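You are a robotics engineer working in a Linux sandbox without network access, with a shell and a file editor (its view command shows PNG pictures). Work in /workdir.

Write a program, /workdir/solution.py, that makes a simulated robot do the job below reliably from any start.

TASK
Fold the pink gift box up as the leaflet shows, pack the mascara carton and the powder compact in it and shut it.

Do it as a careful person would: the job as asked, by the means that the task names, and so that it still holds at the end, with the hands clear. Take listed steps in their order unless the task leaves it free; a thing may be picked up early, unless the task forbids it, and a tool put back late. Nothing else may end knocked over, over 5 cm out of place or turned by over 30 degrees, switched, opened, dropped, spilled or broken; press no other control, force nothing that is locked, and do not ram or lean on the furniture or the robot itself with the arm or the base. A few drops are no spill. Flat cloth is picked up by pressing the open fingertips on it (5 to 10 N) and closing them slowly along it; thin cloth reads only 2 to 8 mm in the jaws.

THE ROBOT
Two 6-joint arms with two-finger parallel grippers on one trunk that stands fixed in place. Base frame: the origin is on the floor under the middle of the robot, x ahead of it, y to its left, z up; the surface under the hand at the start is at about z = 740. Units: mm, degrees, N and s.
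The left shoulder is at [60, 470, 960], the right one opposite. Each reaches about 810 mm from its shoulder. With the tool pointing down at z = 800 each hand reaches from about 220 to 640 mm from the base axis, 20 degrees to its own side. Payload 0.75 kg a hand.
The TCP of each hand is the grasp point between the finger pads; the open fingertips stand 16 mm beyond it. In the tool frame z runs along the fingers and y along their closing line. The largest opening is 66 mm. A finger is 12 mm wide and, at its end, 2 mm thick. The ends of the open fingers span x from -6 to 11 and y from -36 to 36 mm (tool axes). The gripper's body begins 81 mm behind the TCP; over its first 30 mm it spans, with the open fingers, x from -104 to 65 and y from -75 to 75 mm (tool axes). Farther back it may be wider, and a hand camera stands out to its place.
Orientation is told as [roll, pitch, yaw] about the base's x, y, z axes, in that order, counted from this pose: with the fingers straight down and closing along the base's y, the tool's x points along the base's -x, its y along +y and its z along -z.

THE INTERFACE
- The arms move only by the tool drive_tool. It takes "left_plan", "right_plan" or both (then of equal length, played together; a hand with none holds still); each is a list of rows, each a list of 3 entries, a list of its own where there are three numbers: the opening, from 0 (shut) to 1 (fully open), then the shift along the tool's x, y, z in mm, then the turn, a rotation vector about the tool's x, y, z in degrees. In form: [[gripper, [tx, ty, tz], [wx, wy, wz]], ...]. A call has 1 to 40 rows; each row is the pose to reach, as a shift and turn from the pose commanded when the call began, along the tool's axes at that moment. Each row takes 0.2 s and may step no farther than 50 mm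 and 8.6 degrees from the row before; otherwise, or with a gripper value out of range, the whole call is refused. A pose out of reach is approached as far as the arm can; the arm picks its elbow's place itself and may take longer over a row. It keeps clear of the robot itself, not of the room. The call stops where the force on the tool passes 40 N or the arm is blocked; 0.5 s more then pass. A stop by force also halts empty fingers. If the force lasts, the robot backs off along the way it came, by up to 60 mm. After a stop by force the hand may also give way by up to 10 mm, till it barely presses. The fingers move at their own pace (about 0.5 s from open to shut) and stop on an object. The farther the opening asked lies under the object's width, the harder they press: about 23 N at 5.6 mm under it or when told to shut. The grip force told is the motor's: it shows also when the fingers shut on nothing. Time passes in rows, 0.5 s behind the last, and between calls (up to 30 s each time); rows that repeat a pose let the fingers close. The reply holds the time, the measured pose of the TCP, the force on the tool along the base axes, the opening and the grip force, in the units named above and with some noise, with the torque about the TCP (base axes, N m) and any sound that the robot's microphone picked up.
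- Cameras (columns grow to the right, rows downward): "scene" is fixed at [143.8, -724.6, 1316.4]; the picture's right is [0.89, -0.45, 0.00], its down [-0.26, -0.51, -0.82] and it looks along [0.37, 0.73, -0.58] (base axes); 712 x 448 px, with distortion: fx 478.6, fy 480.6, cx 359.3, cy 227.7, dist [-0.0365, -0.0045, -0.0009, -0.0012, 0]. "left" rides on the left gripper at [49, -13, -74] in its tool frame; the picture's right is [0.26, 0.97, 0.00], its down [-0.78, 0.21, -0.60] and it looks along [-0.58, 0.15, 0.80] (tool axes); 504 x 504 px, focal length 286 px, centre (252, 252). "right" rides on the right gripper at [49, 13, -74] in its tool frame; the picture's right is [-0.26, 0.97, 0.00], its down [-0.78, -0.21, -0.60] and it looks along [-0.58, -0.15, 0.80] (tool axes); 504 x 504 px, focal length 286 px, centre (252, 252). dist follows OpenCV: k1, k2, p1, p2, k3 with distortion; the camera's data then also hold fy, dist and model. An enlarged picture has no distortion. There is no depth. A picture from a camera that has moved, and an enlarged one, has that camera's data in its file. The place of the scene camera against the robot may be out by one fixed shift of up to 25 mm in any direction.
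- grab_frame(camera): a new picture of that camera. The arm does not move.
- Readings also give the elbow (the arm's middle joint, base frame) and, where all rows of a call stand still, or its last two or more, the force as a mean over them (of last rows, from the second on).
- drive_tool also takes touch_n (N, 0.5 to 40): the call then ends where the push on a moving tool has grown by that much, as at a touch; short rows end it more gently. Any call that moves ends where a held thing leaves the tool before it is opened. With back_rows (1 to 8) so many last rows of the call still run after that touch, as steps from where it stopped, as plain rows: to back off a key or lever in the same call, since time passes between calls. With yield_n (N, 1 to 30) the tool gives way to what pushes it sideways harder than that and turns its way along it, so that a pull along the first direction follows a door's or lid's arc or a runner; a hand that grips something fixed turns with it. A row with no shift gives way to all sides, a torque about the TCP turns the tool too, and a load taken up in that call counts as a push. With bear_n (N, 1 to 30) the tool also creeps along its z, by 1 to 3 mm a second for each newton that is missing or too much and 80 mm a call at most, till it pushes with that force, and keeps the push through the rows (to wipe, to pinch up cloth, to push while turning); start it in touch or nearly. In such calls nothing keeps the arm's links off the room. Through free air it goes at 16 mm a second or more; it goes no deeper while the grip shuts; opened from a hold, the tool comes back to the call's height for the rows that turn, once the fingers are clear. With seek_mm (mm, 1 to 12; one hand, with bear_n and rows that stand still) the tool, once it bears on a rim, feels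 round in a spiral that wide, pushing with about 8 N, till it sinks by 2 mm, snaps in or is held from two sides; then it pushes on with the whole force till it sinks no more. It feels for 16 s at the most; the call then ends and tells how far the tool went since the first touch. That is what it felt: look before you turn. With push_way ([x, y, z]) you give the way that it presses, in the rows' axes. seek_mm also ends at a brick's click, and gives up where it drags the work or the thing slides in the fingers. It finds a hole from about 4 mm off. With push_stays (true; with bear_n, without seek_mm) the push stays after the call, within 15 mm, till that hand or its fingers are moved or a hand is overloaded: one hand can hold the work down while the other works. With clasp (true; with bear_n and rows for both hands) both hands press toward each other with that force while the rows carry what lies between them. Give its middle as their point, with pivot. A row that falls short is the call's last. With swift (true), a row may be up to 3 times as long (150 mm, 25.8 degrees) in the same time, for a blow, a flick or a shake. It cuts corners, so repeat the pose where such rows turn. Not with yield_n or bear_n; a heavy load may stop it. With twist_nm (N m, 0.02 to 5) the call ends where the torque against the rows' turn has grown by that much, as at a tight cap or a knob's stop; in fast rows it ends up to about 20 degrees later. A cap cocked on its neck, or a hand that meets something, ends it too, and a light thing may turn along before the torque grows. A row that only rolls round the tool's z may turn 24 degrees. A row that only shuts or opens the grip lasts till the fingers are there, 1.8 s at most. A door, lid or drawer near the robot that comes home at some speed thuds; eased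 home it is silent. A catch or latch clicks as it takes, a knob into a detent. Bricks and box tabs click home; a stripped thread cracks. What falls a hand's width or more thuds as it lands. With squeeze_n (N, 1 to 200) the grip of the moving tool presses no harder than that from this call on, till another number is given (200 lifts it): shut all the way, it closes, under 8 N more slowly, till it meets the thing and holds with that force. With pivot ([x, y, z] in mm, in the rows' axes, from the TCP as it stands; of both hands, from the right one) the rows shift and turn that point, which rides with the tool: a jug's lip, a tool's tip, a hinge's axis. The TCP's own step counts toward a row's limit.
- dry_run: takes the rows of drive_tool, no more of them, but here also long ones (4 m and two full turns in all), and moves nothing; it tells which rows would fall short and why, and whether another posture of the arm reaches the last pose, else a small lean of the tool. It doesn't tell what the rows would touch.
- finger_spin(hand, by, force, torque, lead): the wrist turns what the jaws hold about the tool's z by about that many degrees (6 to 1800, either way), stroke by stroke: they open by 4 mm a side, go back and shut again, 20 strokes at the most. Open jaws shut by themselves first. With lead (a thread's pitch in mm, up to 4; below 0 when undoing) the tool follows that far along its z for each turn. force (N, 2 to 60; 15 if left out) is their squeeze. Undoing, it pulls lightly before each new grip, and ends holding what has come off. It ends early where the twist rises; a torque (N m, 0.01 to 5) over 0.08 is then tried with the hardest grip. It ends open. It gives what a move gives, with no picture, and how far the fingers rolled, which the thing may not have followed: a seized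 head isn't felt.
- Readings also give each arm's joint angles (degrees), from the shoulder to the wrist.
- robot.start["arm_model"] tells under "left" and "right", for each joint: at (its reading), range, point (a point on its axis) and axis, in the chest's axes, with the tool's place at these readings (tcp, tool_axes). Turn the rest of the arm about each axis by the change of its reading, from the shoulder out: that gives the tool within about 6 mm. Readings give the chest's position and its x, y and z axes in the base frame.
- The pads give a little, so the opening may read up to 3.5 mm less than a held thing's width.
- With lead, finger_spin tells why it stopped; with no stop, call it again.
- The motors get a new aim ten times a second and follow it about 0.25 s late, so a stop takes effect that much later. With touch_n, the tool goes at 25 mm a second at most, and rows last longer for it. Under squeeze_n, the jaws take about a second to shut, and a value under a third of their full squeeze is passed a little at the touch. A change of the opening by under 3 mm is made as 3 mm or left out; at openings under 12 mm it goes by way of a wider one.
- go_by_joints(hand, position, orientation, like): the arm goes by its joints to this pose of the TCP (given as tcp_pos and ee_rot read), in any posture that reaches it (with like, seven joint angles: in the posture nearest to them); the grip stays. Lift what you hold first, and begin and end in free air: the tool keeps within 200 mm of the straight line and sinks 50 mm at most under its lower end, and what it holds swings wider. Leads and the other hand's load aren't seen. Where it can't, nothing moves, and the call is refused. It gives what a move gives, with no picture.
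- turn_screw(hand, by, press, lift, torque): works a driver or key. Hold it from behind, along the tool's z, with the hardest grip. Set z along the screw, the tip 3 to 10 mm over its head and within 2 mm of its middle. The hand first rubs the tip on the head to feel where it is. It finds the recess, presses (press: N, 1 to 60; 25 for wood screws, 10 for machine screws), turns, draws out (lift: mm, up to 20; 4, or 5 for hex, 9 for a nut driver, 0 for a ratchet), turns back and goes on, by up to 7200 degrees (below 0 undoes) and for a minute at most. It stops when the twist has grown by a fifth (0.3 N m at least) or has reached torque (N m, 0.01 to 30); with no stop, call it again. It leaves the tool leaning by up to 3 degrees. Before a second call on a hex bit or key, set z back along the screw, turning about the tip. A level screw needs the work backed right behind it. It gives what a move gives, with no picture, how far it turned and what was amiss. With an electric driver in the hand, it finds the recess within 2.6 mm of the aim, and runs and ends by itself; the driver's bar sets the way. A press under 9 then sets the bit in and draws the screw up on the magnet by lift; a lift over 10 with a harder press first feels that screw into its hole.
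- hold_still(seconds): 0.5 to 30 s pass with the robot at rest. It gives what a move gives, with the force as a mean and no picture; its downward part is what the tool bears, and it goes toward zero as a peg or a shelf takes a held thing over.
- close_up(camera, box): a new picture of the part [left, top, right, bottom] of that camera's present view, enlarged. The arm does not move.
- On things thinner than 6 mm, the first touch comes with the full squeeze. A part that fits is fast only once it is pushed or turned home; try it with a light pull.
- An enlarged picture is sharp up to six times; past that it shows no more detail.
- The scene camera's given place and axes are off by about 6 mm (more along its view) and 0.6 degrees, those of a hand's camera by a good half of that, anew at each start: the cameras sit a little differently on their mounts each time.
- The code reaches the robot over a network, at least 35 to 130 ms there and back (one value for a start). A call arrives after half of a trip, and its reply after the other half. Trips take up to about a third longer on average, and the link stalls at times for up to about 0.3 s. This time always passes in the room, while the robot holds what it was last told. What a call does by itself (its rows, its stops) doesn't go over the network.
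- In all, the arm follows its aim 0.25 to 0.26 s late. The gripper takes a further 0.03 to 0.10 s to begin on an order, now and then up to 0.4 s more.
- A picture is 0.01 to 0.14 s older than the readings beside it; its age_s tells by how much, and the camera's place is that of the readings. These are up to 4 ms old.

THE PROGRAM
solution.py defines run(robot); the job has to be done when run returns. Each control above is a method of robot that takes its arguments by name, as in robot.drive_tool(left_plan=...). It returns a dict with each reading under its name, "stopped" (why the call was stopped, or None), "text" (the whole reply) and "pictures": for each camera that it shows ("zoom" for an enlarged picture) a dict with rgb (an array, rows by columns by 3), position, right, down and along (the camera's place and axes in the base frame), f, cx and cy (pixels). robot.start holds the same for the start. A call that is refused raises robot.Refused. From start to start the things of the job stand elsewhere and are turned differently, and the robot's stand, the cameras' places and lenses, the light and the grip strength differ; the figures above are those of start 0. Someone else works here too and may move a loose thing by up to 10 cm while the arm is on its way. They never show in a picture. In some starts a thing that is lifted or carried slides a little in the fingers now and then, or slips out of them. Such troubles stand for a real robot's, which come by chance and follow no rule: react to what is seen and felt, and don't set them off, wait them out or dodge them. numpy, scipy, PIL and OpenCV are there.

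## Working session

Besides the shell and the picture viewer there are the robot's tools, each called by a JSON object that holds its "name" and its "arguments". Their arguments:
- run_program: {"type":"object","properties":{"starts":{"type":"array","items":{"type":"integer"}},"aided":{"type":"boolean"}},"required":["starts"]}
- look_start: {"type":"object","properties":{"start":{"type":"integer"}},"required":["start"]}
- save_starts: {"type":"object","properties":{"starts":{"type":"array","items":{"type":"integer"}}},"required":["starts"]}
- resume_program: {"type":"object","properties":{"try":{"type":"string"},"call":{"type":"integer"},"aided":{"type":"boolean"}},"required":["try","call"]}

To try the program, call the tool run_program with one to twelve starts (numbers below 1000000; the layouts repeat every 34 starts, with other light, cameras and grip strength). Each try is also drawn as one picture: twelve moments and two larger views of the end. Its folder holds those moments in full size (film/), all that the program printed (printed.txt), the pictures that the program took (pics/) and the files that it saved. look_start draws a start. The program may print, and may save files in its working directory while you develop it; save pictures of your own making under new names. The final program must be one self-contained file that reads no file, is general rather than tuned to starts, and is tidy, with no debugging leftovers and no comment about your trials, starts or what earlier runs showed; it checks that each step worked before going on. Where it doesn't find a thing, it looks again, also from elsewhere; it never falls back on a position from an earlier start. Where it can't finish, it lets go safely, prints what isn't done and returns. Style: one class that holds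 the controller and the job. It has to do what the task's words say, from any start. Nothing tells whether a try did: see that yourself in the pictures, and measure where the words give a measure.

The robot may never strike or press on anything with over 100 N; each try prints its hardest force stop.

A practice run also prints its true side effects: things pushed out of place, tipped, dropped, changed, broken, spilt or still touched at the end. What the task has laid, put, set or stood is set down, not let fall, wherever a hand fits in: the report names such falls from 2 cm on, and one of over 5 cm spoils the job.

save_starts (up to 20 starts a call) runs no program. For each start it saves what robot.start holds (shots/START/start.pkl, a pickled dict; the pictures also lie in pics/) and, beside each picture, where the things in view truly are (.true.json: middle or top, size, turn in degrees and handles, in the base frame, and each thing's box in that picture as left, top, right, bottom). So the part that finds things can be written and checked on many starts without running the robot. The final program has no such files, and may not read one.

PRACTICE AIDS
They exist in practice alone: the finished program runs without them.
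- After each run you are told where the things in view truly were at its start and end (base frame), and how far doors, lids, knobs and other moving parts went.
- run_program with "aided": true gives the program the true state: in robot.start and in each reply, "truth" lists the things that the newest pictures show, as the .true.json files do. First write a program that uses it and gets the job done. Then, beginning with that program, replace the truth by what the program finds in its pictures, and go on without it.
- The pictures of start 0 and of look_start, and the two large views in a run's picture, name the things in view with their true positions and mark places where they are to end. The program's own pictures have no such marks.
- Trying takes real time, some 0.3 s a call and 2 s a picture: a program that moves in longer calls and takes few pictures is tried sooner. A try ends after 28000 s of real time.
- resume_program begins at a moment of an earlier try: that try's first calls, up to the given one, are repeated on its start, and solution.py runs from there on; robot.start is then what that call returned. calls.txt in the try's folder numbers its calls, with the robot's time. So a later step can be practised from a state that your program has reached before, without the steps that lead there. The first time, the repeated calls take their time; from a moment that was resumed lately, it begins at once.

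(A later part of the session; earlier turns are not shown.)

```bash
cd /workdir; cat src/00_head.py src/05_box.py src/06_panels.py src/10_geom.py src/20_ctrl.py
```

```text
"""Folds the pink gift box as its leaflet shows, packs the mascara carton and the compact, and shuts it.

Units are mm, degrees and N. Poses are 4 x 4 matrices. The box frame has its origin on the table under
the middle of the box's floor, x toward the right side wall, y toward the lid and z up.
"""
import re
from copy import copy
from types import SimpleNamespace

import cv2
import numpy as np
from scipy.optimize import least_squares
from scipy.spatial.transform import Rotation

X, Y, Z = np.eye(3)
DOWN = np.diag([-1.0, 1.0, -1.0])
HANDS = ("left", "right")
CAMERAS = ("scene", *HANDS)
SIDE = {"left": 1, "right": -1}
TABLE = 740.0
PLATFORM_EDGE = 170.0
CELL = 4.0
MAP = np.stack(np.meshgrid(np.arange(0, 860, CELL), np.arange(-720, 520, CELL), TABLE, indexing="ij"), -1)[:, :, 0]

# The arm: its six driven joints among the seven that are read, and its gripper.
JOINTS = [0, 1, 3, 4, 5, 6]
OPEN = 66.0
TIP = np.array([3.3, 0.0, 16.0])
FINGER_EDGES = np.array([[(13.8, 44.1, -10.0), (8.5, 33.5, 16.0)],
                         [(8.5, 33.0, 16.0), (-1.8, 33.0, 16.0)],
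                         [(-1.8, 33.0, 16.0), (-11.4, 35.3, -15.9)]])
BODY = np.array([(-104, -24, -85), (-104, 24, -85), (-30, -75, -68), (-30, 75, -68), (30, -75, -68), (30, 75, -68),
                 (65, -33, -62), (65, 33, -62)])
STIFFNESS = np.array([3.0, 4.2, 4.6, 1.2, 3.0, 0.3])  # N m per degree

# The blank, lying flat: the right half of its outline, and the slot in that half of the floor.
BOARD = 3.0
HALF_OUTLINE = [(0, -181.4), (27.7, -181.4), (29.3, -184.4), (60.5, -184.4), (62, -181.4), (75.7, -181.4),
                (78.9, -122), (82.9, -122), (82.9, -72), (81.5, -66.5), (81.5, -63.3), (84.6, -63.3),
                (84.6, -122.9), (124.6, -122.9), (134.5, -103), (134.5, -63.3), (136.4, -63.3), (136.4, 63.3),
                (134.5, 63.3), (134.5, 103), (124.6, 122.9), (84.6, 122.9), (84.6, 63.6), (81.4, 63.6),
                (81.4, 121.7), (77.3, 121.7), (77.3, 127.5), (85, 129.1), (95, 135.2), (105, 146.2),
                (114.7, 161.6), (123.3, 178), (123.3, 218.6), (77.1, 236.5), (77.1, 243.5), (71.8, 243.5),
                (60, 290), (0, 290)]
OUTLINE = np.array(HALF_OUTLINE + [(-x, y) for x, y in HALF_OUTLINE[-2:0:-1]])
SLOT = np.array([(26.2, -62), (26.2, -57.5), (62.8, -57.5), (62.8, -62)])


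# Its panels: the panel each hangs on, a point on the crease, the way from there to the free edge, and the outline.
SIDE_SHAPE = [(81.5, -63.3), (136.4, -63.3), (136.4, 63.3), (81.5, 63.3)]
EAR_SHAPE = [(84.6, 63.3), (134.5, 63.3), (134.5, 103), (124.6, 122.9), (84.6, 122.9)]
WING_SHAPE = [(76.8, 127.5), (85, 129.1), (95, 135.2), (105, 146.2), (123.3, 178), (123.3, 218.6), (76.8, 236.5)]
PANELS = {
    "floor": (None, (0, 0), (0, 1), [(-81.5, -66.6), (81.5, -66.6), (81.5, 66.6), (-81.5, 66.6)]),
    "front wall": ("floor", (0, -66.6), (0, -1), [(-82.9, -121.6), (82.9, -121.6), (82.9, -66.6), (-82.9, -66.6)]),
    "wall top": ("front wall", (0, -121.6), (0, -1), [(-78.6, -128.4), (78.6, -128.4), (78.9, -121.6), (-78.9, -121.6)]),
    "inner wall": ("wall top", (0, -128.4), (0, -1), [(-75.7, -181.4), (75.7, -181.4), (78.6, -128.4), (-78.6, -128.4)]),
    "back wall": ("floor", (0, 66.6), (0, 1), [(-81.4, 66.6), (81.4, 66.6), (81.4, 121.5), (-81.4, 121.5)]),
    "lid": ("back wall", (0, 121.5), (0, 1), [(-76.8, 121.5), (76.8, 121.5), (76.8, 244.5), (-76.8, 244.5)]),
    "flap": ("lid", (0, 244.5), (0, 1), [(-71.8, 244.5), (71.8, 244.5), (60, 290), (-60, 290)]),
}
for name, sign in (("near", 1), ("far", -1)):
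    PANELS[f"{name} side"] = ("floor", (sign * 81.5, 0), (sign, 0), np.multiply(SIDE_SHAPE, (sign, 1)))
    PANELS[f"{name} front ear"] = (f"{name} side", (0, -63.3), (0, -1), np.multiply(EAR_SHAPE, (sign, -1)))
    PANELS[f"{name} back ear"] = (f"{name} side", (0, 63.3), (0, 1), np.multiply(EAR_SHAPE, (sign, 1)))
    PANELS[f"{name} wing"] = ("lid", (sign * 76.8, 0), (sign, 0), np.multiply(WING_SHAPE, (sign, 1)))
MIDDLE = np.array([0.0, 53.0, 0.0])

# The two things to pack: their outlines, their widths in the grip, and their places in the box.
THING_HEIGHT = 18.0
CIRCLE = [(28 * np.cos(angle), 28 * np.sin(angle)) for angle in np.radians(np.arange(0, 360, 15))]
THINGS = {
    "mascara carton": SimpleNamespace(outline=np.array([(-52.5, -18), (52.5, -18), (52.5, 18), (-52.5, 18)]),
                                      round=False, tinted=0.9, width=36.0, spot=(0, 31), heading=0),
    "powder compact": SimpleNamespace(outline=np.array(CIRCLE), round=True, tinted=0.55, width=56.0, spot=(0, -18), heading=90),
}

# A crease keeps this share of the angle that it was held at. A finger gets under a panel from the angle AJAR on.
SET, AJAR = 0.59, 7.0
LIFT_PUSHES = (8, 10, 7, 11, 9, 13, 6, 15, 10, 12)

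# How a hand holds the box's floor down from the front or from behind: the spot, the stance, the opening, the force.
IN_FRONT, BEHIND = ((0, -50), (90, -32, 0), 10.0, 25), ((0, 46), (-90, -38, 0), 0.0, 24)

# Where the box has to lie, with its lid to the robot's right, so that both arms reach each stage of the work.
SIDES_AT, FRONT_AT, WINGS_AT, LID_AT = (400, -80), (388, -40), (388, 88), (385, -5)


def unit(v):
    return np.asarray(v, float) / np.linalg.norm(v)


def turn(axis, degrees):
    return Rotation.from_rotvec(unit(axis) * np.radians(degrees)).as_matrix()


def pose(position=(0, 0, 0), rotation=np.eye(3)):
    matrix = np.eye(4)
    matrix[:3, :3], matrix[:3, 3] = rotation, position
    return matrix


def inverse(matrix):
    return pose(-matrix[:3, :3].T @ matrix[:3, 3], matrix[:3, :3].T)


def carry(matrix, points):
    return np.asarray(points, float) @ matrix[:3, :3].T + matrix[:3, 3]


def rotation_vector(matrix):
    return Rotation.from_matrix(matrix[:3, :3]).as_rotvec(degrees=True)


def nudge(shift_and_turn):
    return pose(shift_and_turn[:3], Rotation.from_rotvec(shift_and_turn[3:6], degrees=True).as_matrix())


def about(point, axis, degrees):
    rotation = turn(axis, degrees)
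    return pose(np.asarray(point, float) - rotation @ point, rotation)


def placed(point, rotation, part=TIP):
    """The tool pose that has this rotation and puts the given part of the tool on the point."""
    return pose(np.asarray(point, float) - rotation @ part, rotation)


def blend(first, last, share, part=TIP):
    rotation = first[:3, :3] @ Rotation.from_rotvec(share * rotation_vector(inverse(first) @ last),
                                                    degrees=True).as_matrix()
    return placed((1 - share) * carry(first, part) + share * carry(last, part), rotation, part)


def on_table(x, y, yaw):
    return pose((x, y, TABLE), turn(Z, yaw))


def heading(matrix):
    return np.degrees(np.arctan2(matrix[1, 0], matrix[0, 0]))


def wrapped(degrees):
    return (degrees + 180) % 360 - 180


def softened(errors, scale):
    """Errors shrunk beyond the scale, so that a least-squares fit isn't led by stray ones."""
    return errors / (1 + (errors / scale) ** 2) ** 0.3


def make_chain(model, chest):
    axes = np.array([unit(model["axis"][j]) for j in JOINTS])
    cross = np.array([np.cross(np.eye(3), axis) for axis in axes])
    tool = pose(np.add(model["tcp"], chest), Rotation.from_matrix(np.transpose(model["tool_axes"])).as_matrix())
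    return SimpleNamespace(at=np.array(model["at"])[JOINTS], range=np.array(model["range"])[JOINTS], axes=axes,
                           points=np.array(model["point"])[JOINTS] + chest, cross=cross, tool=tool)


def forward(chain, joints):
    """The tool's pose, and a point on each joint's axis with that axis."""
    angles = np.radians(joints - chain.at)[:, None, None]
    turns = np.eye(3) + np.sin(angles) * chain.cross + (1 - np.cos(angles)) * (chain.cross @ chain.cross)
    rotation, shift, points, axes = np.eye(3), np.zeros(3), np.empty((6, 3)), np.empty((6, 3))
    for j in range(6):
        points[j], axes[j] = rotation @ chain.points[j] + shift, rotation @ chain.axes[j]
        rotation = rotation @ turns[j]
        shift = points[j] - rotation @ chain.points[j]
    return pose(shift, rotation) @ chain.tool, points, axes


def solve(chain, target, joints):
    """Joint angles near the given ones that reach the target, and by how much they miss it."""
    for _ in range(40):
        tool, points, axes = forward(chain, joints)
        error = np.r_[target[:3, 3] - tool[:3, 3], 3 * rotation_vector(target[:3, :3] @ tool[:3, :3].T)]
        if np.linalg.norm(error) < 0.02:
            break
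        jacobian = np.vstack([np.radians(np.cross(axes, tool[:3, 3] - points).T), 3 * axes.T])
        step = np.linalg.solve(jacobian.T @ jacobian + 0.01 * np.eye(6), jacobian.T @ error)
        joints = np.clip(joints + step / max(1, np.abs(step).max() / 20), *chain.range.T)
    return joints, np.linalg.norm(error)


def camera_pose(picture):
    axes = np.transpose([picture["right"], picture["down"], picture["along"]])
    return pose(picture["position"], Rotation.from_matrix(axes).as_matrix())


def project(picture, camera, points):
    """Pixel places of room points; those behind the camera come out far outside the picture."""
    local = carry(inverse(camera), points)
    depth = np.maximum(local[..., 2], 1.0)
    x, y = local[..., 0] / depth, local[..., 1] / depth
    if "dist" in picture:
        k1, k2, p1, p2, k3 = picture["dist"]
        r = np.minimum(x * x + y * y, 1.5)
        scale = 1 + r * (k1 + r * (k2 + r * k3))
        x, y = x * scale + 2 * p1 * x * y + p2 * (r + 2 * x * x), y * scale + p1 * (r + 2 * y * y) + 2 * p2 * x * y
    return np.stack([picture["f"] * x + picture["cx"] - 0.5,
                     picture.get("fy", picture["f"]) * y + picture["cy"] - 0.5], -1)


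def sample(image, pixels):
    pixels = np.clip(pixels, -9, 9999).astype(np.float32)
    return cv2.remap(image, pixels[..., 0], pixels[..., 1], cv2.INTER_LINEAR,
                     borderMode=cv2.BORDER_CONSTANT, borderValue=(np.nan,) * 4)



def folded(name, angles):
    """Takes points of a panel from the flat blank to their places in the box frame."""
    parent, crease, outward, _ = PANELS[name]
    if parent is None:
        return np.eye(4)
    return folded(parent, angles) @ about((*crease, BOARD / 2), np.cross((*outward, 0), Z), angles[name])


def finger_points(opening):
    """Points along the long edges of both fingers, in the tool's axes."""
    back = np.arange(0, 80, 2.0)
    thickness = np.interp(back, (0, 30, 50, 76), (1.5, 13, 21, 27))
    return np.concatenate([np.column_stack([x, side * (opening / 2 + y), TIP[2] - back]) for side in (1, -1)
                           for x in (-1.8 - 0.3 * back, 8.5 + 0.23 * back) for y in (0.07 * back, thickness)])


def tints(picture):
    """How pink (against green) and how warm (red against blue) each pixel is, whatever its brightness."""
    logs = np.log(cv2.GaussianBlur(picture["rgb"].astype(np.float32), (0, 0), 0.7) + 8)
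    return logs[..., 0] + logs[..., 2] - 2 * logs[..., 1], logs[..., 0] - logs[..., 2]


def ramp(values, none, full):
    return np.clip((values - none) / (full - none), 0, 1)


def from_above(picture, image, height=0.0):
    """An image laid out on the map of the table."""
    return np.nan_to_num(sample(image.astype(np.float32), project(picture, picture["pose"], MAP + height * Z)))


def cells(points):
    """The row and the column of the map for each point."""
    index = np.round((np.asarray(points)[..., :2] - MAP[0, 0, :2]) / CELL).astype(int)
    return tuple(np.moveaxis(np.clip(index, 0, np.subtract(MAP.shape[:2], 1)), -1, 0))


def covered(frame, polygon):
    """The cells of the map under a polygon that is given in the frame."""
    return inside(polygon, carry(inverse(frame), MAP))


def distance_to(mask):
    return cv2.distanceTransform((~mask).astype(np.uint8), cv2.DIST_L2, 5) * CELL


def best_match(evidence, shape, yaws):
    """Where on the map, and at which yaw, a shape (a function of points in its own frame) meets most evidence."""
    span = np.arange(-300, 301, CELL)
    around = np.stack([*np.meshgrid(span, span, indexing="ij"), np.zeros((len(span),) * 2)], -1)
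    found = []
    for yaw in yaws:
        template = shape(around @ turn(Z, yaw)).astype(np.float32)
        score = cv2.filter2D(evidence.astype(np.float32), -1, template, borderType=cv2.BORDER_CONSTANT)
        found.append((score.max() / template[template > 0].sum(), *MAP.reshape(-1, 3)[score.argmax(), :2], yaw))
    score, *place = max(found)
    return on_table(*place), score


def inside(polygon, points):
    """Whether each point lies in a polygon that is at most 800 mm across."""
    mask = cv2.fillPoly(np.zeros((800, 800), np.uint8), [np.round(np.add(polygon, 400)).astype(np.int32)], 1)
    index = np.clip(np.round(points[..., :2] + 400).astype(int), 0, 799)
    return mask[index[..., 1], index[..., 0]] > 0


def rectangle(left, right, front, back):
    return np.array([(left, front), (right, front), (right, back), (left, back)], float)


def prism(polygon, height):
    return np.array([(*corner, z) for z in (0, height) for corner in polygon])


def border(polygon, spacing=8.0):
    """Points all along a polygon's sides."""
    return np.array([(*point, 0) for a, b in zip(polygon, np.roll(polygon, -1, 0))
                     for point in np.linspace(a, b, int(np.linalg.norm(b - a) / spacing) + 1, endpoint=False)])


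def box_solids(box, angles):
    return [carry(box @ folded(name, angles), prism(PANELS[name][3], BOARD)) for name in PANELS]


def silhouette(picture, solids):
    """The pixels that convex solids cover; what comes too near the camera is cut off."""
    mask = np.zeros(picture["rgb"].shape[:2], np.uint8)
    for corners in solids:
        depth = (corners - picture["pose"][:3, 3]) @ picture["pose"][:3, 2] - 8
        if depth.min() < 0:
            cuts = [a + (b - a) * p / (p - q) for a, p in zip(corners, depth) if p > 0
                    for b, q in zip(corners, depth) if q <= 0]
            corners = np.array([*corners[depth > 0], *cuts])
        if len(corners):
            pixels = np.round(16 * project(picture, picture["pose"], corners)).astype(np.int32)
            cv2.fillConvexPoly(mask, cv2.convexHull(pixels), 1, shift=4)
    return mask


def overlap(picture, evidence, solids):
    mask = silhouette(picture, solids)
    return cv2.mean(evidence, mask)[0] * cv2.countNonZero(mask)


def climb(score, start, steps, scales=(4, 2, 1, 0.5)):
    """Raises a score by trying steps along each coordinate in turn, first long ones and then short ones."""
    x, best = np.array(start, float), score(np.array(start, float))
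    for scale in scales:
        before = None
        while best != before:
            before = best
            for step in scale * np.vstack([np.diag(steps), -np.diag(steps)]):
                while (value := score(x + step)) > best:
                    x, best = x + step, value
    return x


def slid(frame, change, middle=(0, 0, 0)):
    """A frame shifted in its own plane, and turned about a point of it."""
    return frame @ pose((*change[:2], 0)) @ about(middle, Z, change[2])

class GiftBoxJob:
    """The controller of both arms and the job that they do."""

    class Stuck(Exception):
        """The job can't be finished."""

    class Halted(Exception):
        """A move didn't go as planned; the step that it belongs to can be tried again."""

    def __init__(self, robot):
        self.robot = robot
        self.reply = robot.start
        self.box, self.angles = None, dict.fromkeys(PANELS, 0.0)
        self.scene_error, self.warmth = np.eye(4), dict.fromkeys(CAMERAS, 0.35)
        self.table = self.obstacles = self.clearance = None
        self.things, self.carrying, self.clicks = {}, False, 0
        self.arms = {}
        for hand in HANDS:
            chain = make_chain(robot.start["arm_model"][hand], robot.start["chest position"])
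            mount = inverse(self.read_pose(hand)) @ camera_pose(robot.start["pictures"][hand])
            self.arms[hand] = SimpleNamespace(
                chain=chain, mount=mount, offsets=np.zeros(6), shift=np.zeros(3), command=self.read_pose(hand),
                aim=None, adrift=True, watching=False, joints=chain.at, sliding=np.zeros(6), trim=np.zeros(6), strain=np.zeros(6), opening=OPEN, push=np.zeros(3))

    # ---------------------------------------------------------------- where the hands are

    def read_pose(self, hand):
        rotation = Rotation.from_euler("xyz", self.reply[f"{hand}_ee_rot"], degrees=True).as_matrix()
        return pose(self.reply[f"{hand}_tcp_pos"], rotation @ DOWN)

    def read_joints(self, hand):
        rough = np.array(self.reply[f"{hand}_joint angles"])[JOINTS]
        return solve(self.arms[hand].chain, self.read_pose(hand), rough)[0]

    def tool_at(self, hand, joints):
        arm = self.arms[hand]
        return pose(arm.shift) @ forward(arm.chain, joints + arm.offsets)[0]

    def tool(self, hand):
        """The tool's pose in the room, from the readings and the arm's calibration."""
        return self.tool_at(hand, self.read_joints(hand))

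    def joints_for(self, hand, target, near):
        arm = self.arms[hand]
        joints, miss = solve(arm.chain, pose(-arm.shift) @ target, near + arm.offsets)
        return joints - arm.offsets, miss

    # ---------------------------------------------------------------- moving

    def anchor(self, hand):
        """Gives the arm an absolute command in free air, so that later relative rows can be reckoned from it."""
        arm = self.arms[hand]
        arm.joints = self.read_joints(hand)
        arm.command = forward(arm.chain, arm.joints + self.lead(arm, arm.joints))[0]
        angles = Rotation.from_matrix(arm.command[:3, :3] @ DOWN).as_euler("xyz", degrees=True)
        self.reply = self.robot.go_by_joints(hand=hand, position=arm.command[:3, 3].tolist(),
                                             orientation=angles.tolist())
        arm.aim, arm.adrift = self.tool_at(hand, arm.joints), False

    @staticmethod
    def lead(arm, joints):
        """How far each joint's command has to lie ahead of the joint, for its sag and its friction."""
        points = forward(arm.chain, joints)[1]
        reach = np.linalg.norm((points[4] - points[1])[:2]) / 100
        sag = np.array([0, 0.3 - 0.38 * reach, -0.3, 0, 0, 0])
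        friction = np.array([0.2, 0.3 + 0.18 * reach, 0.45, 0.2, 0.26, 0.22])
        return sag + friction * arm.sliding + arm.trim

    def row(self, hand, arm, target, opening, push):
        """One row for drive_tool that brings the tool to the target; `arm` is the arm's state as the plan has it."""
        joints, miss = self.joints_for(hand, target, arm.joints)
        if miss > 3:
            raise self.Halted(f"the {hand} hand can't reach {np.round(target[:3, 3])}")
        tool, points, axes = forward(arm.chain, joints)
        strain = np.cross(axes, carry(tool, TIP) - points) @ push / 1000 / STIFFNESS
        step = joints + strain - arm.joints - arm.strain
        arm.sliding = arm.sliding + (np.sign(step) - arm.sliding) * np.minimum(1, np.abs(step) / 0.08)
        arm.joints, arm.strain, arm.aim, arm.opening, arm.push = joints, strain, target, opening, np.array(push)
        command = forward(arm.chain, joints + strain + self.lead(arm, joints))[0]
        change = inverse(arm.command) @ command
        excess = max(np.linalg.norm(change[:3, 3]) / 49, np.linalg.norm(rotation_vector(change)) / 8.4)
        arm.command = blend(arm.command, command, 1 / excess, np.zeros(3)) if excess > 1 else command
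        relative = inverse(self.arms[hand].command) @ arm.command
        return [float(np.clip(opening / OPEN, 0, 1)), relative[:3, 3].tolist(), rotation_vector(relative).tolist()]

    def play(self, paths, **options):
        """Plays lists of (pose, opening, push), one for each hand, together; a short list waits at its end."""
        first, length = 0, max(len(path) for path in paths.values())
        while first < length:
            arms, last = {hand: copy(self.arms[hand]) for hand in paths}, min(first + 40, length)
            plans = {f"{hand}_plan": [self.row(hand, arms[hand], *path[min(k, len(path) - 1)])
                                      for k in range(first, last)] for hand, path in paths.items()}
            self.reply = self.robot.drive_tool(**plans, **options)
            for hand, arm in arms.items():
                vars(self.arms[hand]).update(vars(arm))
            self.clicks += str(self.reply.get("heard")).count("click")
            stopped = self.reply["stopped"]
            if stopped:
                resting = {hand: [(arm.aim, arm.opening, arm.push)] for hand, arm in self.arms.items()
                           if hand not in paths and arm.push.any()}
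                for hand in HANDS:
                    self.adopt(hand)
                if self.carrying or "left the tool" not in stopped:
                    raise self.Halted(stopped)
                last, paths = first + int(re.search(r"row (\d+)", stopped)[1]) - 1, {**paths, **resting}
            first = last

    def adopt(self, hand):
        """After a stop the robot holds each arm where it is, and counts further rows from there."""
        arm = self.arms[hand]
        arm.joints, arm.aim, arm.adrift = self.read_joints(hand), self.tool(hand), True
        arm.strain, arm.push, arm.sliding = np.zeros(6), np.zeros(3), np.zeros(6)
        arm.command = forward(arm.chain, arm.joints + self.lead(arm, arm.joints))[0]

    def path(self, hand, poses, step=25.0, opening=None, push=(0, 0, 0)):
        """Rows through the poses, with the fingertips on straight lines, in steps of at most `step` mm."""
        arm = self.arms[hand]
        opening = arm.opening if opening is None else opening
        rows, last = [], arm.aim
        for target in poses:
            distance = np.linalg.norm(carry(target, TIP) - carry(last, TIP))
            angle = np.linalg.norm(rotation_vector(inverse(last) @ target))
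            count = max(1, int(np.ceil(max(distance / step, angle / min(6.0, step)) - 0.01)))
            rows += [(blend(last, target, k / count), opening, push) for k in range(1, count + 1)]
            last = target
        return rows

    def reaches(self, hand, target):
        """The joint angles for a pose that the arm reaches with some room to spare, else None."""
        arm = self.arms[hand]
        for near in (arm.joints, arm.joints * (1, 1, 1, 0, 1, 0)):
            joints, miss = self.joints_for(hand, target, near)
            _, points, _ = forward(arm.chain, joints + arm.offsets)
            room = np.minimum(joints - arm.chain.range[:, 0], arm.chain.range[:, 1] - joints).min()
            if miss < 0.5 and room > 4 and np.linalg.norm(points[4] - points[1]) < 592 and abs(joints[4]) > 10:
                return joints
        return None

    def swing(self, hand, target, opening=None):
        """Rows that take the tool to the target through free air, joint by joint."""
        arm = self.arms[hand]
        joints = self.reaches(hand, target)
        if joints is None:
            raise self.Halted(f"the {hand} hand can't reach {np.round(target[:3, 3])}")
        poses = [self.tool_at(hand, arm.joints + share * (joints - arm.joints)) for share in np.linspace(0.25, 1, 4)]
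        return self.path(hand, poses, 35.0, opening)

    def move(self, hand, *poses, step=25.0, opening=None, push=(0, 0, 0), **options):
        self.play({hand: self.path(hand, poses, step, opening, push)}, **options)

    def grip(self, hand, opening, **options):
        arm = self.arms[hand]
        self.play({hand: [(arm.aim, opening, arm.push)] * 3}, **options)

    def settle(self, errors, axes=(1, 1, 1)):
        """Adds to the hands' pushes till they are no farther off their aims than by the given errors."""
        for _ in range(3):
            lags = {hand: np.clip(error - self.error(hand), -6, 6) * axes for hand, error in errors.items()}
            if max(np.linalg.norm(lag) for lag in lags.values()) > 1.5:
                self.play({hand: [(self.arms[hand].aim, self.arms[hand].opening, self.arms[hand].push + 0.7 * lag)] * 2
                           for hand, lag in lags.items()})

    def wait(self, seconds):
        self.reply = self.robot.hold_still(seconds=seconds)
        self.clicks += str(self.reply.get("heard")).count("click")

    def width(self, hand):
        return self.reply[f"{hand}_width"]

    def error(self, hand, part=TIP):
        """How far a part of the tool is from where it is meant to be."""
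        return carry(self.tool(hand), part) - carry(self.arms[hand].aim, part)
```

```bash
cd /workdir; cat src/30_calib.py src/35_survey.py src/38_poses.py
```

```text
    # ---------------------------------------------------------------- seeing

    def shoot(self, camera):
        picture = dict(self.robot.grab_frame(camera=camera)["pictures"][camera], camera=camera)
        if camera in HANDS:
            picture["joints"], picture["opening"] = self.read_joints(camera), self.width(camera)
        return self.posed(picture)

    def posed(self, picture):
        """Adds the camera's pose in the room to a picture, as far as that is known by now."""
        camera = picture["camera"]
        if camera in HANDS:
            picture["pose"] = self.tool_at(camera, picture["joints"]) @ self.arms[camera].mount
        else:
            picture["pose"] = self.scene_error @ camera_pose(picture)
        return picture

    def unhidden(self, picture):
        """1 for each pixel that the camera's own fingers don't hide."""
        if picture["camera"] not in HANDS:
            return np.ones(picture["rgb"].shape[:2], np.float32)
        tool = picture["pose"] @ inverse(self.arms[picture["camera"]].mount)
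        fingers = silhouette(picture, np.split(carry(tool, finger_points(picture["opening"])), 2))
        return 1 - cv2.dilate(fingers, np.ones((13, 13))).astype(np.float32)

    def card_against_table(self, picture):
        """1 where a pixel shows pink card, -1 where it shows the table's wood, and 0 for all else."""
        pink, warm = tints(picture)
        card = self.warmth[picture["camera"]]
        wood = ramp(warm, card, card + 0.15) * ramp(pink, 0.17, 0.07)
        return (ramp(pink, 0.12, 0.22) * ramp(warm, card - 0.25, card - 0.15) - wood) * self.unhidden(picture)

    def thing_against_ground(self, picture, name):
        """1 where a pixel shows the carton's teal or the compact's gold, -1 where it shows wood or card."""
        pink, warm = tints(picture)
        card, green = self.warmth[picture["camera"]], ramp(pink, -0.15, -0.3)
        hue = ramp(warm, card - 0.05, card + 0.1) if THINGS[name].round else ramp(warm, card - 0.2, card - 0.35)
        return green * hue * self.unhidden(picture) - (1 - green) * np.abs(self.card_against_table(picture))

    @staticmethod
    def edge_offsets(image, pixels, normals, radius, width=0.75):
        """Where, along each normal, the image falls most steeply: offsets in pixels and the height of the fall."""
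        gap = int(round(8 * width))
        steps = np.arange(-radius - width, radius + width + 0.01, 0.25)
        profile = sample(image, pixels[:, None] + normals[:, None] * steps[None, :, None])
        fall = profile[:, :-gap] - profile[:, gap:]
        steps = (steps[:-gap] + steps[gap:]) / 2
        whole = np.isfinite(fall).all(1) if radius < 5 else np.isfinite(fall).any(1)
        fall = np.nan_to_num(fall)
        best = (fall * np.exp(-0.5 * (steps / (1.5 * radius)) ** 2)).argmax(1)
        height = fall[np.arange(len(best)), best]
        weights = np.clip(fall - 0.6 * height[:, None], 0, None) * (np.abs(steps - steps[best][:, None]) < 2) + 1e-9
        inside = (best > 0) & (best < len(steps) - 1)
        return (weights * steps).sum(1) / weights.sum(1), height * (whole & inside)

    @staticmethod
    def picture_normals(picture, camera, points, tangents, outward):
        pixels = project(picture, camera, points)
        along = project(picture, camera, points + tangents) - pixels
        normals = along[:, ::-1] * (1, -1) / (np.linalg.norm(along, axis=1, keepdims=True) + 1e-9)
        return pixels, normals * np.sign(((project(picture, camera, points + outward) - pixels) * normals).sum(1))[:, None]

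    def fit_mount(self, hand, pictures):
        """Finds how the hand's camera sits on its mount from the edges of the open fingers."""
        arm = self.arms[hand]
        image = -np.max([p["rgb"][..., 0] for p in pictures], axis=0).astype(np.float32)
        image = -np.log(30 - cv2.GaussianBlur(image, (0, 0), 0.7))
        points, tangents, outward = [], [], []
        for mirror in ((1, 1, 1), (1, -1, 1)):
            for (a, b), away in zip(FINGER_EDGES * mirror, (X, Z, -X)):
                points += [a + share * (b - a) for share in np.linspace(0.15, 0.85, 14)]
                tangents += [unit(b - a)] * 14
                outward += [away] * 14
        points, tangents, outward = np.array(points), np.array(tangents), np.array(outward)
        change = np.zeros(6)
        for radius in (24, 12, 6, 3):
            pixels, normals = self.picture_normals(pictures[0], arm.mount @ nudge(change), points, tangents, outward)
            offsets, height = self.edge_offsets(image if radius > 3 else -np.exp(-image), pixels, normals, radius, 1.0)
            found, good = pixels + normals * offsets[:, None], height > 0.15

            def misfit(x):
                error = ((project(pictures[0], arm.mount @ nudge(x), points) - found) * normals).sum(1)
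                return np.r_[softened(error[good], radius / 6), x[:3] / 8, x[3:] * 3]
            change = least_squares(misfit, change).x
        error = np.median(np.abs(misfit(change)))
        arm.mount = arm.mount @ nudge(change)
        return error

    @staticmethod
    def outline_points(spacing=3.0):
        """Points along the flat blank's cut edges, with their tangents and outward directions."""
        points, tangents = [], []
        for polygon in (OUTLINE, SLOT, SLOT[::-1] * (-1, 1)):
            for a, b in zip(polygon, np.roll(polygon, -1, 0)):
                count = int(np.linalg.norm(b - a) / spacing)
                points += [(*(a + (b - a) * (k + 0.5) / count), BOARD) for k in range(count)]
                tangents += [(*unit(b - a), 0)] * count
        return np.array(points), np.array(tangents), np.cross(tangents, Z)

    @staticmethod
    def colour_maps(picture):
        """How pink and how blue each pixel is; the robot's own dark parts are blanked out."""
        smooth = cv2.GaussianBlur(picture["rgb"].astype(np.float32), (0, 0), 0.7)
        logs = np.log(smooth + 8)
        pink, blue = logs[..., 0] + logs[..., 2] - 2 * logs[..., 1], smooth[..., 2].copy()
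        dark = (smooth[..., 0] < 0.42 * np.percentile(smooth[..., 0], 85)).astype(np.uint8)
        dark = cv2.dilate(cv2.morphologyEx(dark, cv2.MORPH_OPEN, np.ones((11, 11))), np.ones((7, 7))) > 0
        pink[dark], blue[dark] = np.nan, np.nan
        return pink, blue

    def match_blank(self, picture, box, radii=(35, 25, 15, 9, 6, 4, 3, 2.5)):
        """Moves the camera's pose till the flat blank's outline lies on the picture; returns the edges found."""
        points, tangents, outward = self.outline_points()
        pink, blue = self.colour_maps(picture)
        camera = inverse(box) @ picture["pose"]
        for radius in radii:
            pixels, normals = self.picture_normals(picture, camera, points, tangents, outward)
            offsets, height = (self.edge_offsets(pink, pixels, normals, radius, 1.0) if radius > 5 else
                               self.edge_offsets(blue, pixels, normals, radius))
            good = height > (0.15 if radius > 5 else 14)
            if good.sum() < 60:
                return None
            edges = SimpleNamespace(points=points[good], normals=normals[good], picture=picture,
                                    found=(pixels + normals * offsets[:, None])[good])
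            fit = least_squares(lambda x: np.r_[self.edge_misfit(edges, camera @ nudge(x)), x * np.repeat((0.1, 0.4), 3)], np.zeros(6),
                                loss="cauchy", f_scale=radius / 6)
            camera = camera @ nudge(fit.x)
        edges.camera, change = camera, inverse(box @ camera) @ picture["pose"]
        near = np.linalg.norm(change[:3, 3]) < 70 and np.linalg.norm(rotation_vector(change)) < 12
        return edges if near and (np.abs(self.edge_misfit(edges, camera)) < 0.8).mean() > 0.7 else None

    @staticmethod
    def edge_misfit(edges, camera):
        return ((project(edges.picture, camera, edges.points) - edges.found) * edges.normals).sum(1)

    def fit_arms(self, views):
        """Fits the arms' joint offsets and base shifts, and the blank's place, to the hands' views of the blank.

        Returns by how many pixels the worst view is still out."""
        guess, mounts = self.box, {hand: self.arms[hand].mount for hand in HANDS}
        spread = np.r_[50, 50, 10, np.tile([1, 0.5, 0.5, 3, 3, 3, 1.5, 1, 1.5, 0.3, 0.3, 0.3, 0.3, 0.3, 0.3], 2)]

        def misfit(x, scale):
            for k, hand in enumerate(HANDS):
                arm, part = self.arms[hand], x[3 + 15 * k:18 + 15 * k]
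                arm.offsets, arm.shift = part[:6], part[6:9]
                arm.mount = pose(TIP) @ nudge(part[9:]) @ pose(-TIP) @ mounts[hand]
            self.box = guess @ nudge(np.r_[x[:2], 0, 0, 0, x[2]])
            errors = [self.edge_misfit(edges, inverse(self.box) @ self.tool_at(hand, edges.picture["joints"])
                                       @ self.arms[hand].mount) for hand, edges in views]
            return np.r_[0.5 * softened(np.concatenate(errors), scale), x / spread]
        x = np.r_[0, 0, 0, np.concatenate([np.r_[self.arms[h].offsets, self.arms[h].shift, [0] * 6] for h in HANDS])]
        for scale in (10.0, 0.8):
            x = least_squares(misfit, x, x_scale=spread, max_nfev=12, args=(scale,)).x
        misfit(x, 10.0)
        return max(np.median(np.abs(self.edge_misfit(edges, inverse(self.box) @ self.posed(edges.picture)["pose"])))
                   for _, edges in views)


    # ---------------------------------------------------------------- getting to know the table

    def viewpoint(self, hand, target, yaw=0, lean=(25, 0), distance=330):
        """A pose in reach whose camera sees the target above the fingertips; the tool leans toward its shoulder."""
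        mount = self.arms[hand].mount
        sight = unit(mount[:3, :3] @ (0, -0.35, 1))
        for extra in range(0, 45, 5):
            rotation = turn(X, -SIDE[hand] * (lean[0] + extra)) @ turn(Y, lean[1] - extra / 2) @ turn(Z, yaw) @ DOWN
            view = placed(target, rotation, mount[:3, 3] + distance * sight)
            if self.reaches(hand, view) is not None:
                return view
        return None

    def rest(self, hand):
        return placed((300, SIDE[hand] * 280, 1000), DOWN)

    def tour(self, hand):
        """Pictures of the blank from several sides."""
        pictures, side = [], SIDE[hand]
        middle = np.clip(carry(self.box, (0, 30, 0)), (380, -230, TABLE), (480, 50, TABLE))
        for place, yaw, lean, distance in (((0, 60), 0, (10, 0), 330), ((0, 50), -70, (15, 10), 270),
                                           ((20, 0), -30, (35, -15), 250), ((-30, 20), 20, (0, 15), 250),
                                           ((0, 0), 75, (25, 0), 270)):
            view = self.viewpoint(hand, middle + (place[0], side * place[1], 0), side * yaw, lean, distance)
            if view is not None:
                self.play({hand: self.swing(hand, view)})
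                pictures.append(self.shoot(hand))
        self.play({hand: self.swing(hand, self.rest(hand))})
        return pictures + [self.shoot(hand)]

    def find_blank(self, pictures):
        evidence = sum(from_above(picture, self.card_against_table(picture)) for picture in pictures)
        self.box, _ = best_match(np.clip(evidence, -1, 1), lambda points: inside(OUTLINE, points), range(0, 360, 4))

    def calibrate(self, pictures):
        """Fits both arms to their views of the flat blank; tells whether all views agree."""
        for hand in HANDS:
            own = [picture for picture in pictures if picture["camera"] == hand]
            self.fit_mount(hand, own)
            pink, warm = np.concatenate([tints(picture) for picture in own], axis=1)
            self.warmth[hand] = float(np.median(warm[pink > 0.25])) if (pink > 0.25).any() else self.warmth[hand]
        for _ in range(2):
            matches = [(picture["camera"], self.match_blank(self.posed(picture), self.box)) for picture in pictures]
            views = [(hand, edges) for hand, edges in matches if edges]
            if min(sum(seen_by == hand for seen_by, _ in views) for hand in HANDS) < 3:
                return False
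            misfit = self.fit_arms(views)
        print("calibrated", len(views), misfit)
        for hand, arm in self.arms.items():
            arm.aim = self.tool_at(hand, arm.joints)
        return misfit < 3

    def survey(self):
        """Finds the flat blank and fits the arms to it; returns the pictures taken of it."""
        for hand in HANDS:
            self.withdraw(hand)
        pictures = [self.shoot(camera) for camera in CAMERAS]
        for _ in range(3):
            self.find_blank(pictures)
            pictures = self.tour("left") + self.tour("right")
            if self.calibrate(pictures):
                return [self.posed(picture) for picture in pictures]
            pictures.append(self.shoot("scene"))
        raise self.Stuck("the flat box wasn't found")

    def map_table(self, pictures):
        """Maps the table's top, and what stands on it or beside it apart from the box and the two things."""
        seen = sum(from_above(picture, self.unhidden(picture)) for picture in pictures)
        wood = sum(from_above(picture, self.card_against_table(picture) < -0.5) for picture in pictures)
        blank = distance_to(covered(self.box, OUTLINE)) < 7
        free = cv2.morphologyEx(((wood > 0.5 + 0.15 * seen) | blank).astype(np.uint8), cv2.MORPH_OPEN, np.ones((3, 3)))
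        labels = cv2.connectedComponents(free, connectivity=4)[1]
        free = labels == labels[cells(self.box[:3, 3])]
        near, left = np.percentile(MAP[free & ~blank], (0.3, 99.7), axis=0)[(0, 1), (0, 1)]
        self.table = (MAP[..., 0] > near) & (MAP[..., 1] < left)
        for name in THINGS:
            self.find_thing(name, pictures)
            free |= (distance_to(covered(self.things[name], THINGS[name].outline)) < 22) & self.table
        taken = (~free & (seen > 0.9) & (MAP[..., 0] > near + 12)).astype(np.uint8)
        self.obstacles = cv2.morphologyEx(taken, cv2.MORPH_OPEN, np.ones((4, 4))) > 0
        self.clearance = distance_to(self.obstacles) - distance_to(~self.obstacles)

    # ---------------------------------------------------------------- following the box and the things

    def see(self, pictures, panels=()):
        """Fits the box's place, and the angles of the named panels, to the pictures."""
        views = [(picture, self.card_against_table(picture)) for picture in pictures]

        def score(x):
            solids = box_solids(slid(self.box, x, MIDDLE), {**self.angles, **dict(zip(panels, x[3:]))})
            return sum(overlap(picture, evidence, solids) for picture, evidence in views)
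        x = np.r_[0, 0, 0, [self.angles[name] for name in panels]]
        x = climb(score, x, np.r_[1, 1, 0.4, [2] * len(panels)])
        self.box = slid(self.box, x, MIDDLE)
        self.angles.update(zip(panels, x[3:]))

    def look(self, hand, *panels):
        """Takes the hand up to where it sees the box well, and looks at it."""
        along = np.mean([np.mean(PANELS[name][3], axis=0)[1] for name in panels or ("floor",)])
        target = carry(self.box, (0, 0.6 * along - SIDE[hand] * 30, 0))
        view = self.viewpoint(hand, target)
        self.go(hand, self.rest(hand) if view is None else view, OPEN)
        self.arms[hand].watching = True
        self.see([self.shoot(hand)], panels)

    def spot_thing(self, name, picture):
        """The thing's frame as one picture shows it, and how well it matches."""
        thing, evidence = THINGS[name], self.thing_against_ground(picture, name)
        above = from_above(picture, evidence, THING_HEIGHT) * (distance_to(self.table & (MAP[..., 1] > -250)) < 20)
        if thing.round:
            frame, _ = best_match(above, lambda points: np.abs(np.linalg.norm(points, axis=-1) - 24) < 4.5, [0])
        else:
            frame, _ = best_match(above, lambda points: inside(thing.outline, points), range(0, 180, 10))
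        solid = prism(thing.outline, THING_HEIGHT) + BOARD * Z * self.in_box(frame)
        frame = slid(frame, climb(lambda x: overlap(picture, evidence, [carry(slid(frame, x), solid)]), np.zeros(3),
                                  (1, 1, 0 if thing.round else 1.5)))
        mask = silhouette(picture, [carry(frame, solid)])
        cut_off = mask[0].any() or mask[-1].any() or mask[:, 0].any() or mask[:, -1].any()
        return frame, 0.0 if cut_off else cv2.mean(np.maximum(evidence, 0), mask)[0] / thing.tinted

    def in_box(self, frame):
        return bool((np.abs(carry(inverse(self.box), frame[:3, 3])[:2]) < (75, 60)).all())

    def find_thing(self, name, pictures=()):
        """Looks for the thing in the pictures; then where it was, where the scene camera sees it, and all around."""
        def views():
            yield from sorted(pictures, key=lambda picture: picture["camera"] != "left")
            places = [self.things[name][:2, 3]] if name in self.things else []
            for place in (*places, None, self.box[:2, 3], (350, 200), (520, 200), (520, 0), (350, 0), (450, -150)):
                place = self.spot_thing(name, self.shoot("scene"))[0][:2, 3] if place is None else place
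                view = self.viewpoint("left", np.array([max(place[0], 330), place[1], TABLE]), 0, (10, 0), 280)
                if view is not None:
                    self.go("left", view, OPEN)
                    self.arms["left"].watching = True
                    yield self.shoot("left")
        for picture in views():
            frame, score = self.spot_thing(name, picture)
            if score > 0.5:
                self.things[name] = frame
                return
        raise self.Stuck(f"the {name} wasn't found")

    # ---------------------------------------------------------------- poses at the box

    def put(self, point, stance, finger=0.0, frame=None):
        """The tool pose with the fingertips on a point of the box frame.

        The stance is the heading of the hand's camera side, the lean toward that side, and the lean to the left
        of it. `finger` picks a place to the left of the middle between the fingertips."""
        frame = self.box if frame is None else frame
        local = frame[:3, :3] @ turn(Z, stance[0]) @ turn(Y, stance[1]) @ turn(X, -stance[2])
        rotation = np.column_stack([local[:, 0], -local[:, 1], -local[:, 2]])
        return placed(carry(frame, point) - finger * local[:, 1], rotation)

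    def against(self, name, angles, spot, stance, opening, finger=0.0, gap=0.0):
        """The tool pose that touches a panel's outer face near a spot, when the panels have these angles."""
        fold = folded(name, {**self.angles, **angles})
        target = self.put(carry(fold, (*spot, 0)), stance, finger)
        points = carry(inverse(self.box @ fold) @ target, finger_points(opening))
        shape = np.array(PANELS[name][3])
        over = ((points[:, :2] > shape.min(0)) & (points[:, :2] < shape.max(0))).all(1)
        if finger:
            over &= np.linalg.norm(points - (*spot, 0), axis=1) < opening
        return pose(-(points[over, 2].max() + gap) * (self.box @ fold)[:3, 2]) @ target

    def way(self, *direction):
        return self.box[:3, :3] @ direction

    def go(self, hand, target, opening, clearance=75.0):
        """Rises clear of the box, goes over the target and comes down to it."""
        arm = self.arms[hand]
        arm.watching = False
        for other in HANDS:
            if self.arms[other].watching:
                self.withdraw(other)

        def rise(place):
            lowest = carry(place, finger_points(max(opening, arm.opening)))[:, 2].min()
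            return max(0.0, TABLE + clearance - lowest) * Z
        if rise(arm.aim).any():
            self.move(hand, pose(rise(arm.aim)) @ arm.aim, step=15)
        if arm.adrift:
            self.anchor(hand)
        self.play({hand: self.swing(hand, pose(rise(target)) @ target, opening)})
        if rise(target).any():
            self.move(hand, target, step=15)

    def withdraw(self, hand):
        self.go(hand, self.rest(hand), OPEN, 110)

    def hold(self, hand, spot, stance, opening, force, frame=None):
        """Presses a spot of the blank down on the table, unless the hand does so already."""
        arm = self.arms[hand]
        target = self.put((*spot, BOARD + 5 * abs(np.sin(np.radians(stance[1])))), stance, frame=frame)
        if not arm.push.any() or np.linalg.norm((arm.aim - target)[:3, 3]) > 8:
            self.go(hand, pose(8 * Z) @ target, opening)
            self.play({hand: self.path(hand, [target], 3) + [(target, opening, -share * force * Z) for share in (0.5, 1)]})

    def leave(self, hand):
        self.move(hand, pose(10 * Z) @ self.arms[hand].aim, step=4)

    def insist(self, what, done, action, tries=4):
        """Repeats an action till it is seen to have worked."""
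        for attempt in range(tries):
            if done():
                return
            try:
                action(attempt)
            except self.Halted as reason:
                print(f"{what}: {reason}")
                self.let_go()
                self.look("right")
        if not done():
            raise self.Stuck(what)

    def let_go(self):
        """Takes the load off both hands, frees them from the box and draws them back."""
        for hand, arm in self.arms.items():
            for opening in (max(arm.opening, 30.0) if self.width(hand) > 2 else arm.opening, None):
                try:
                    self.withdraw(hand) if opening is None else self.grip(hand, opening, squeeze_n=200)
                except self.Halted:
                    pass
        self.carrying = False
```

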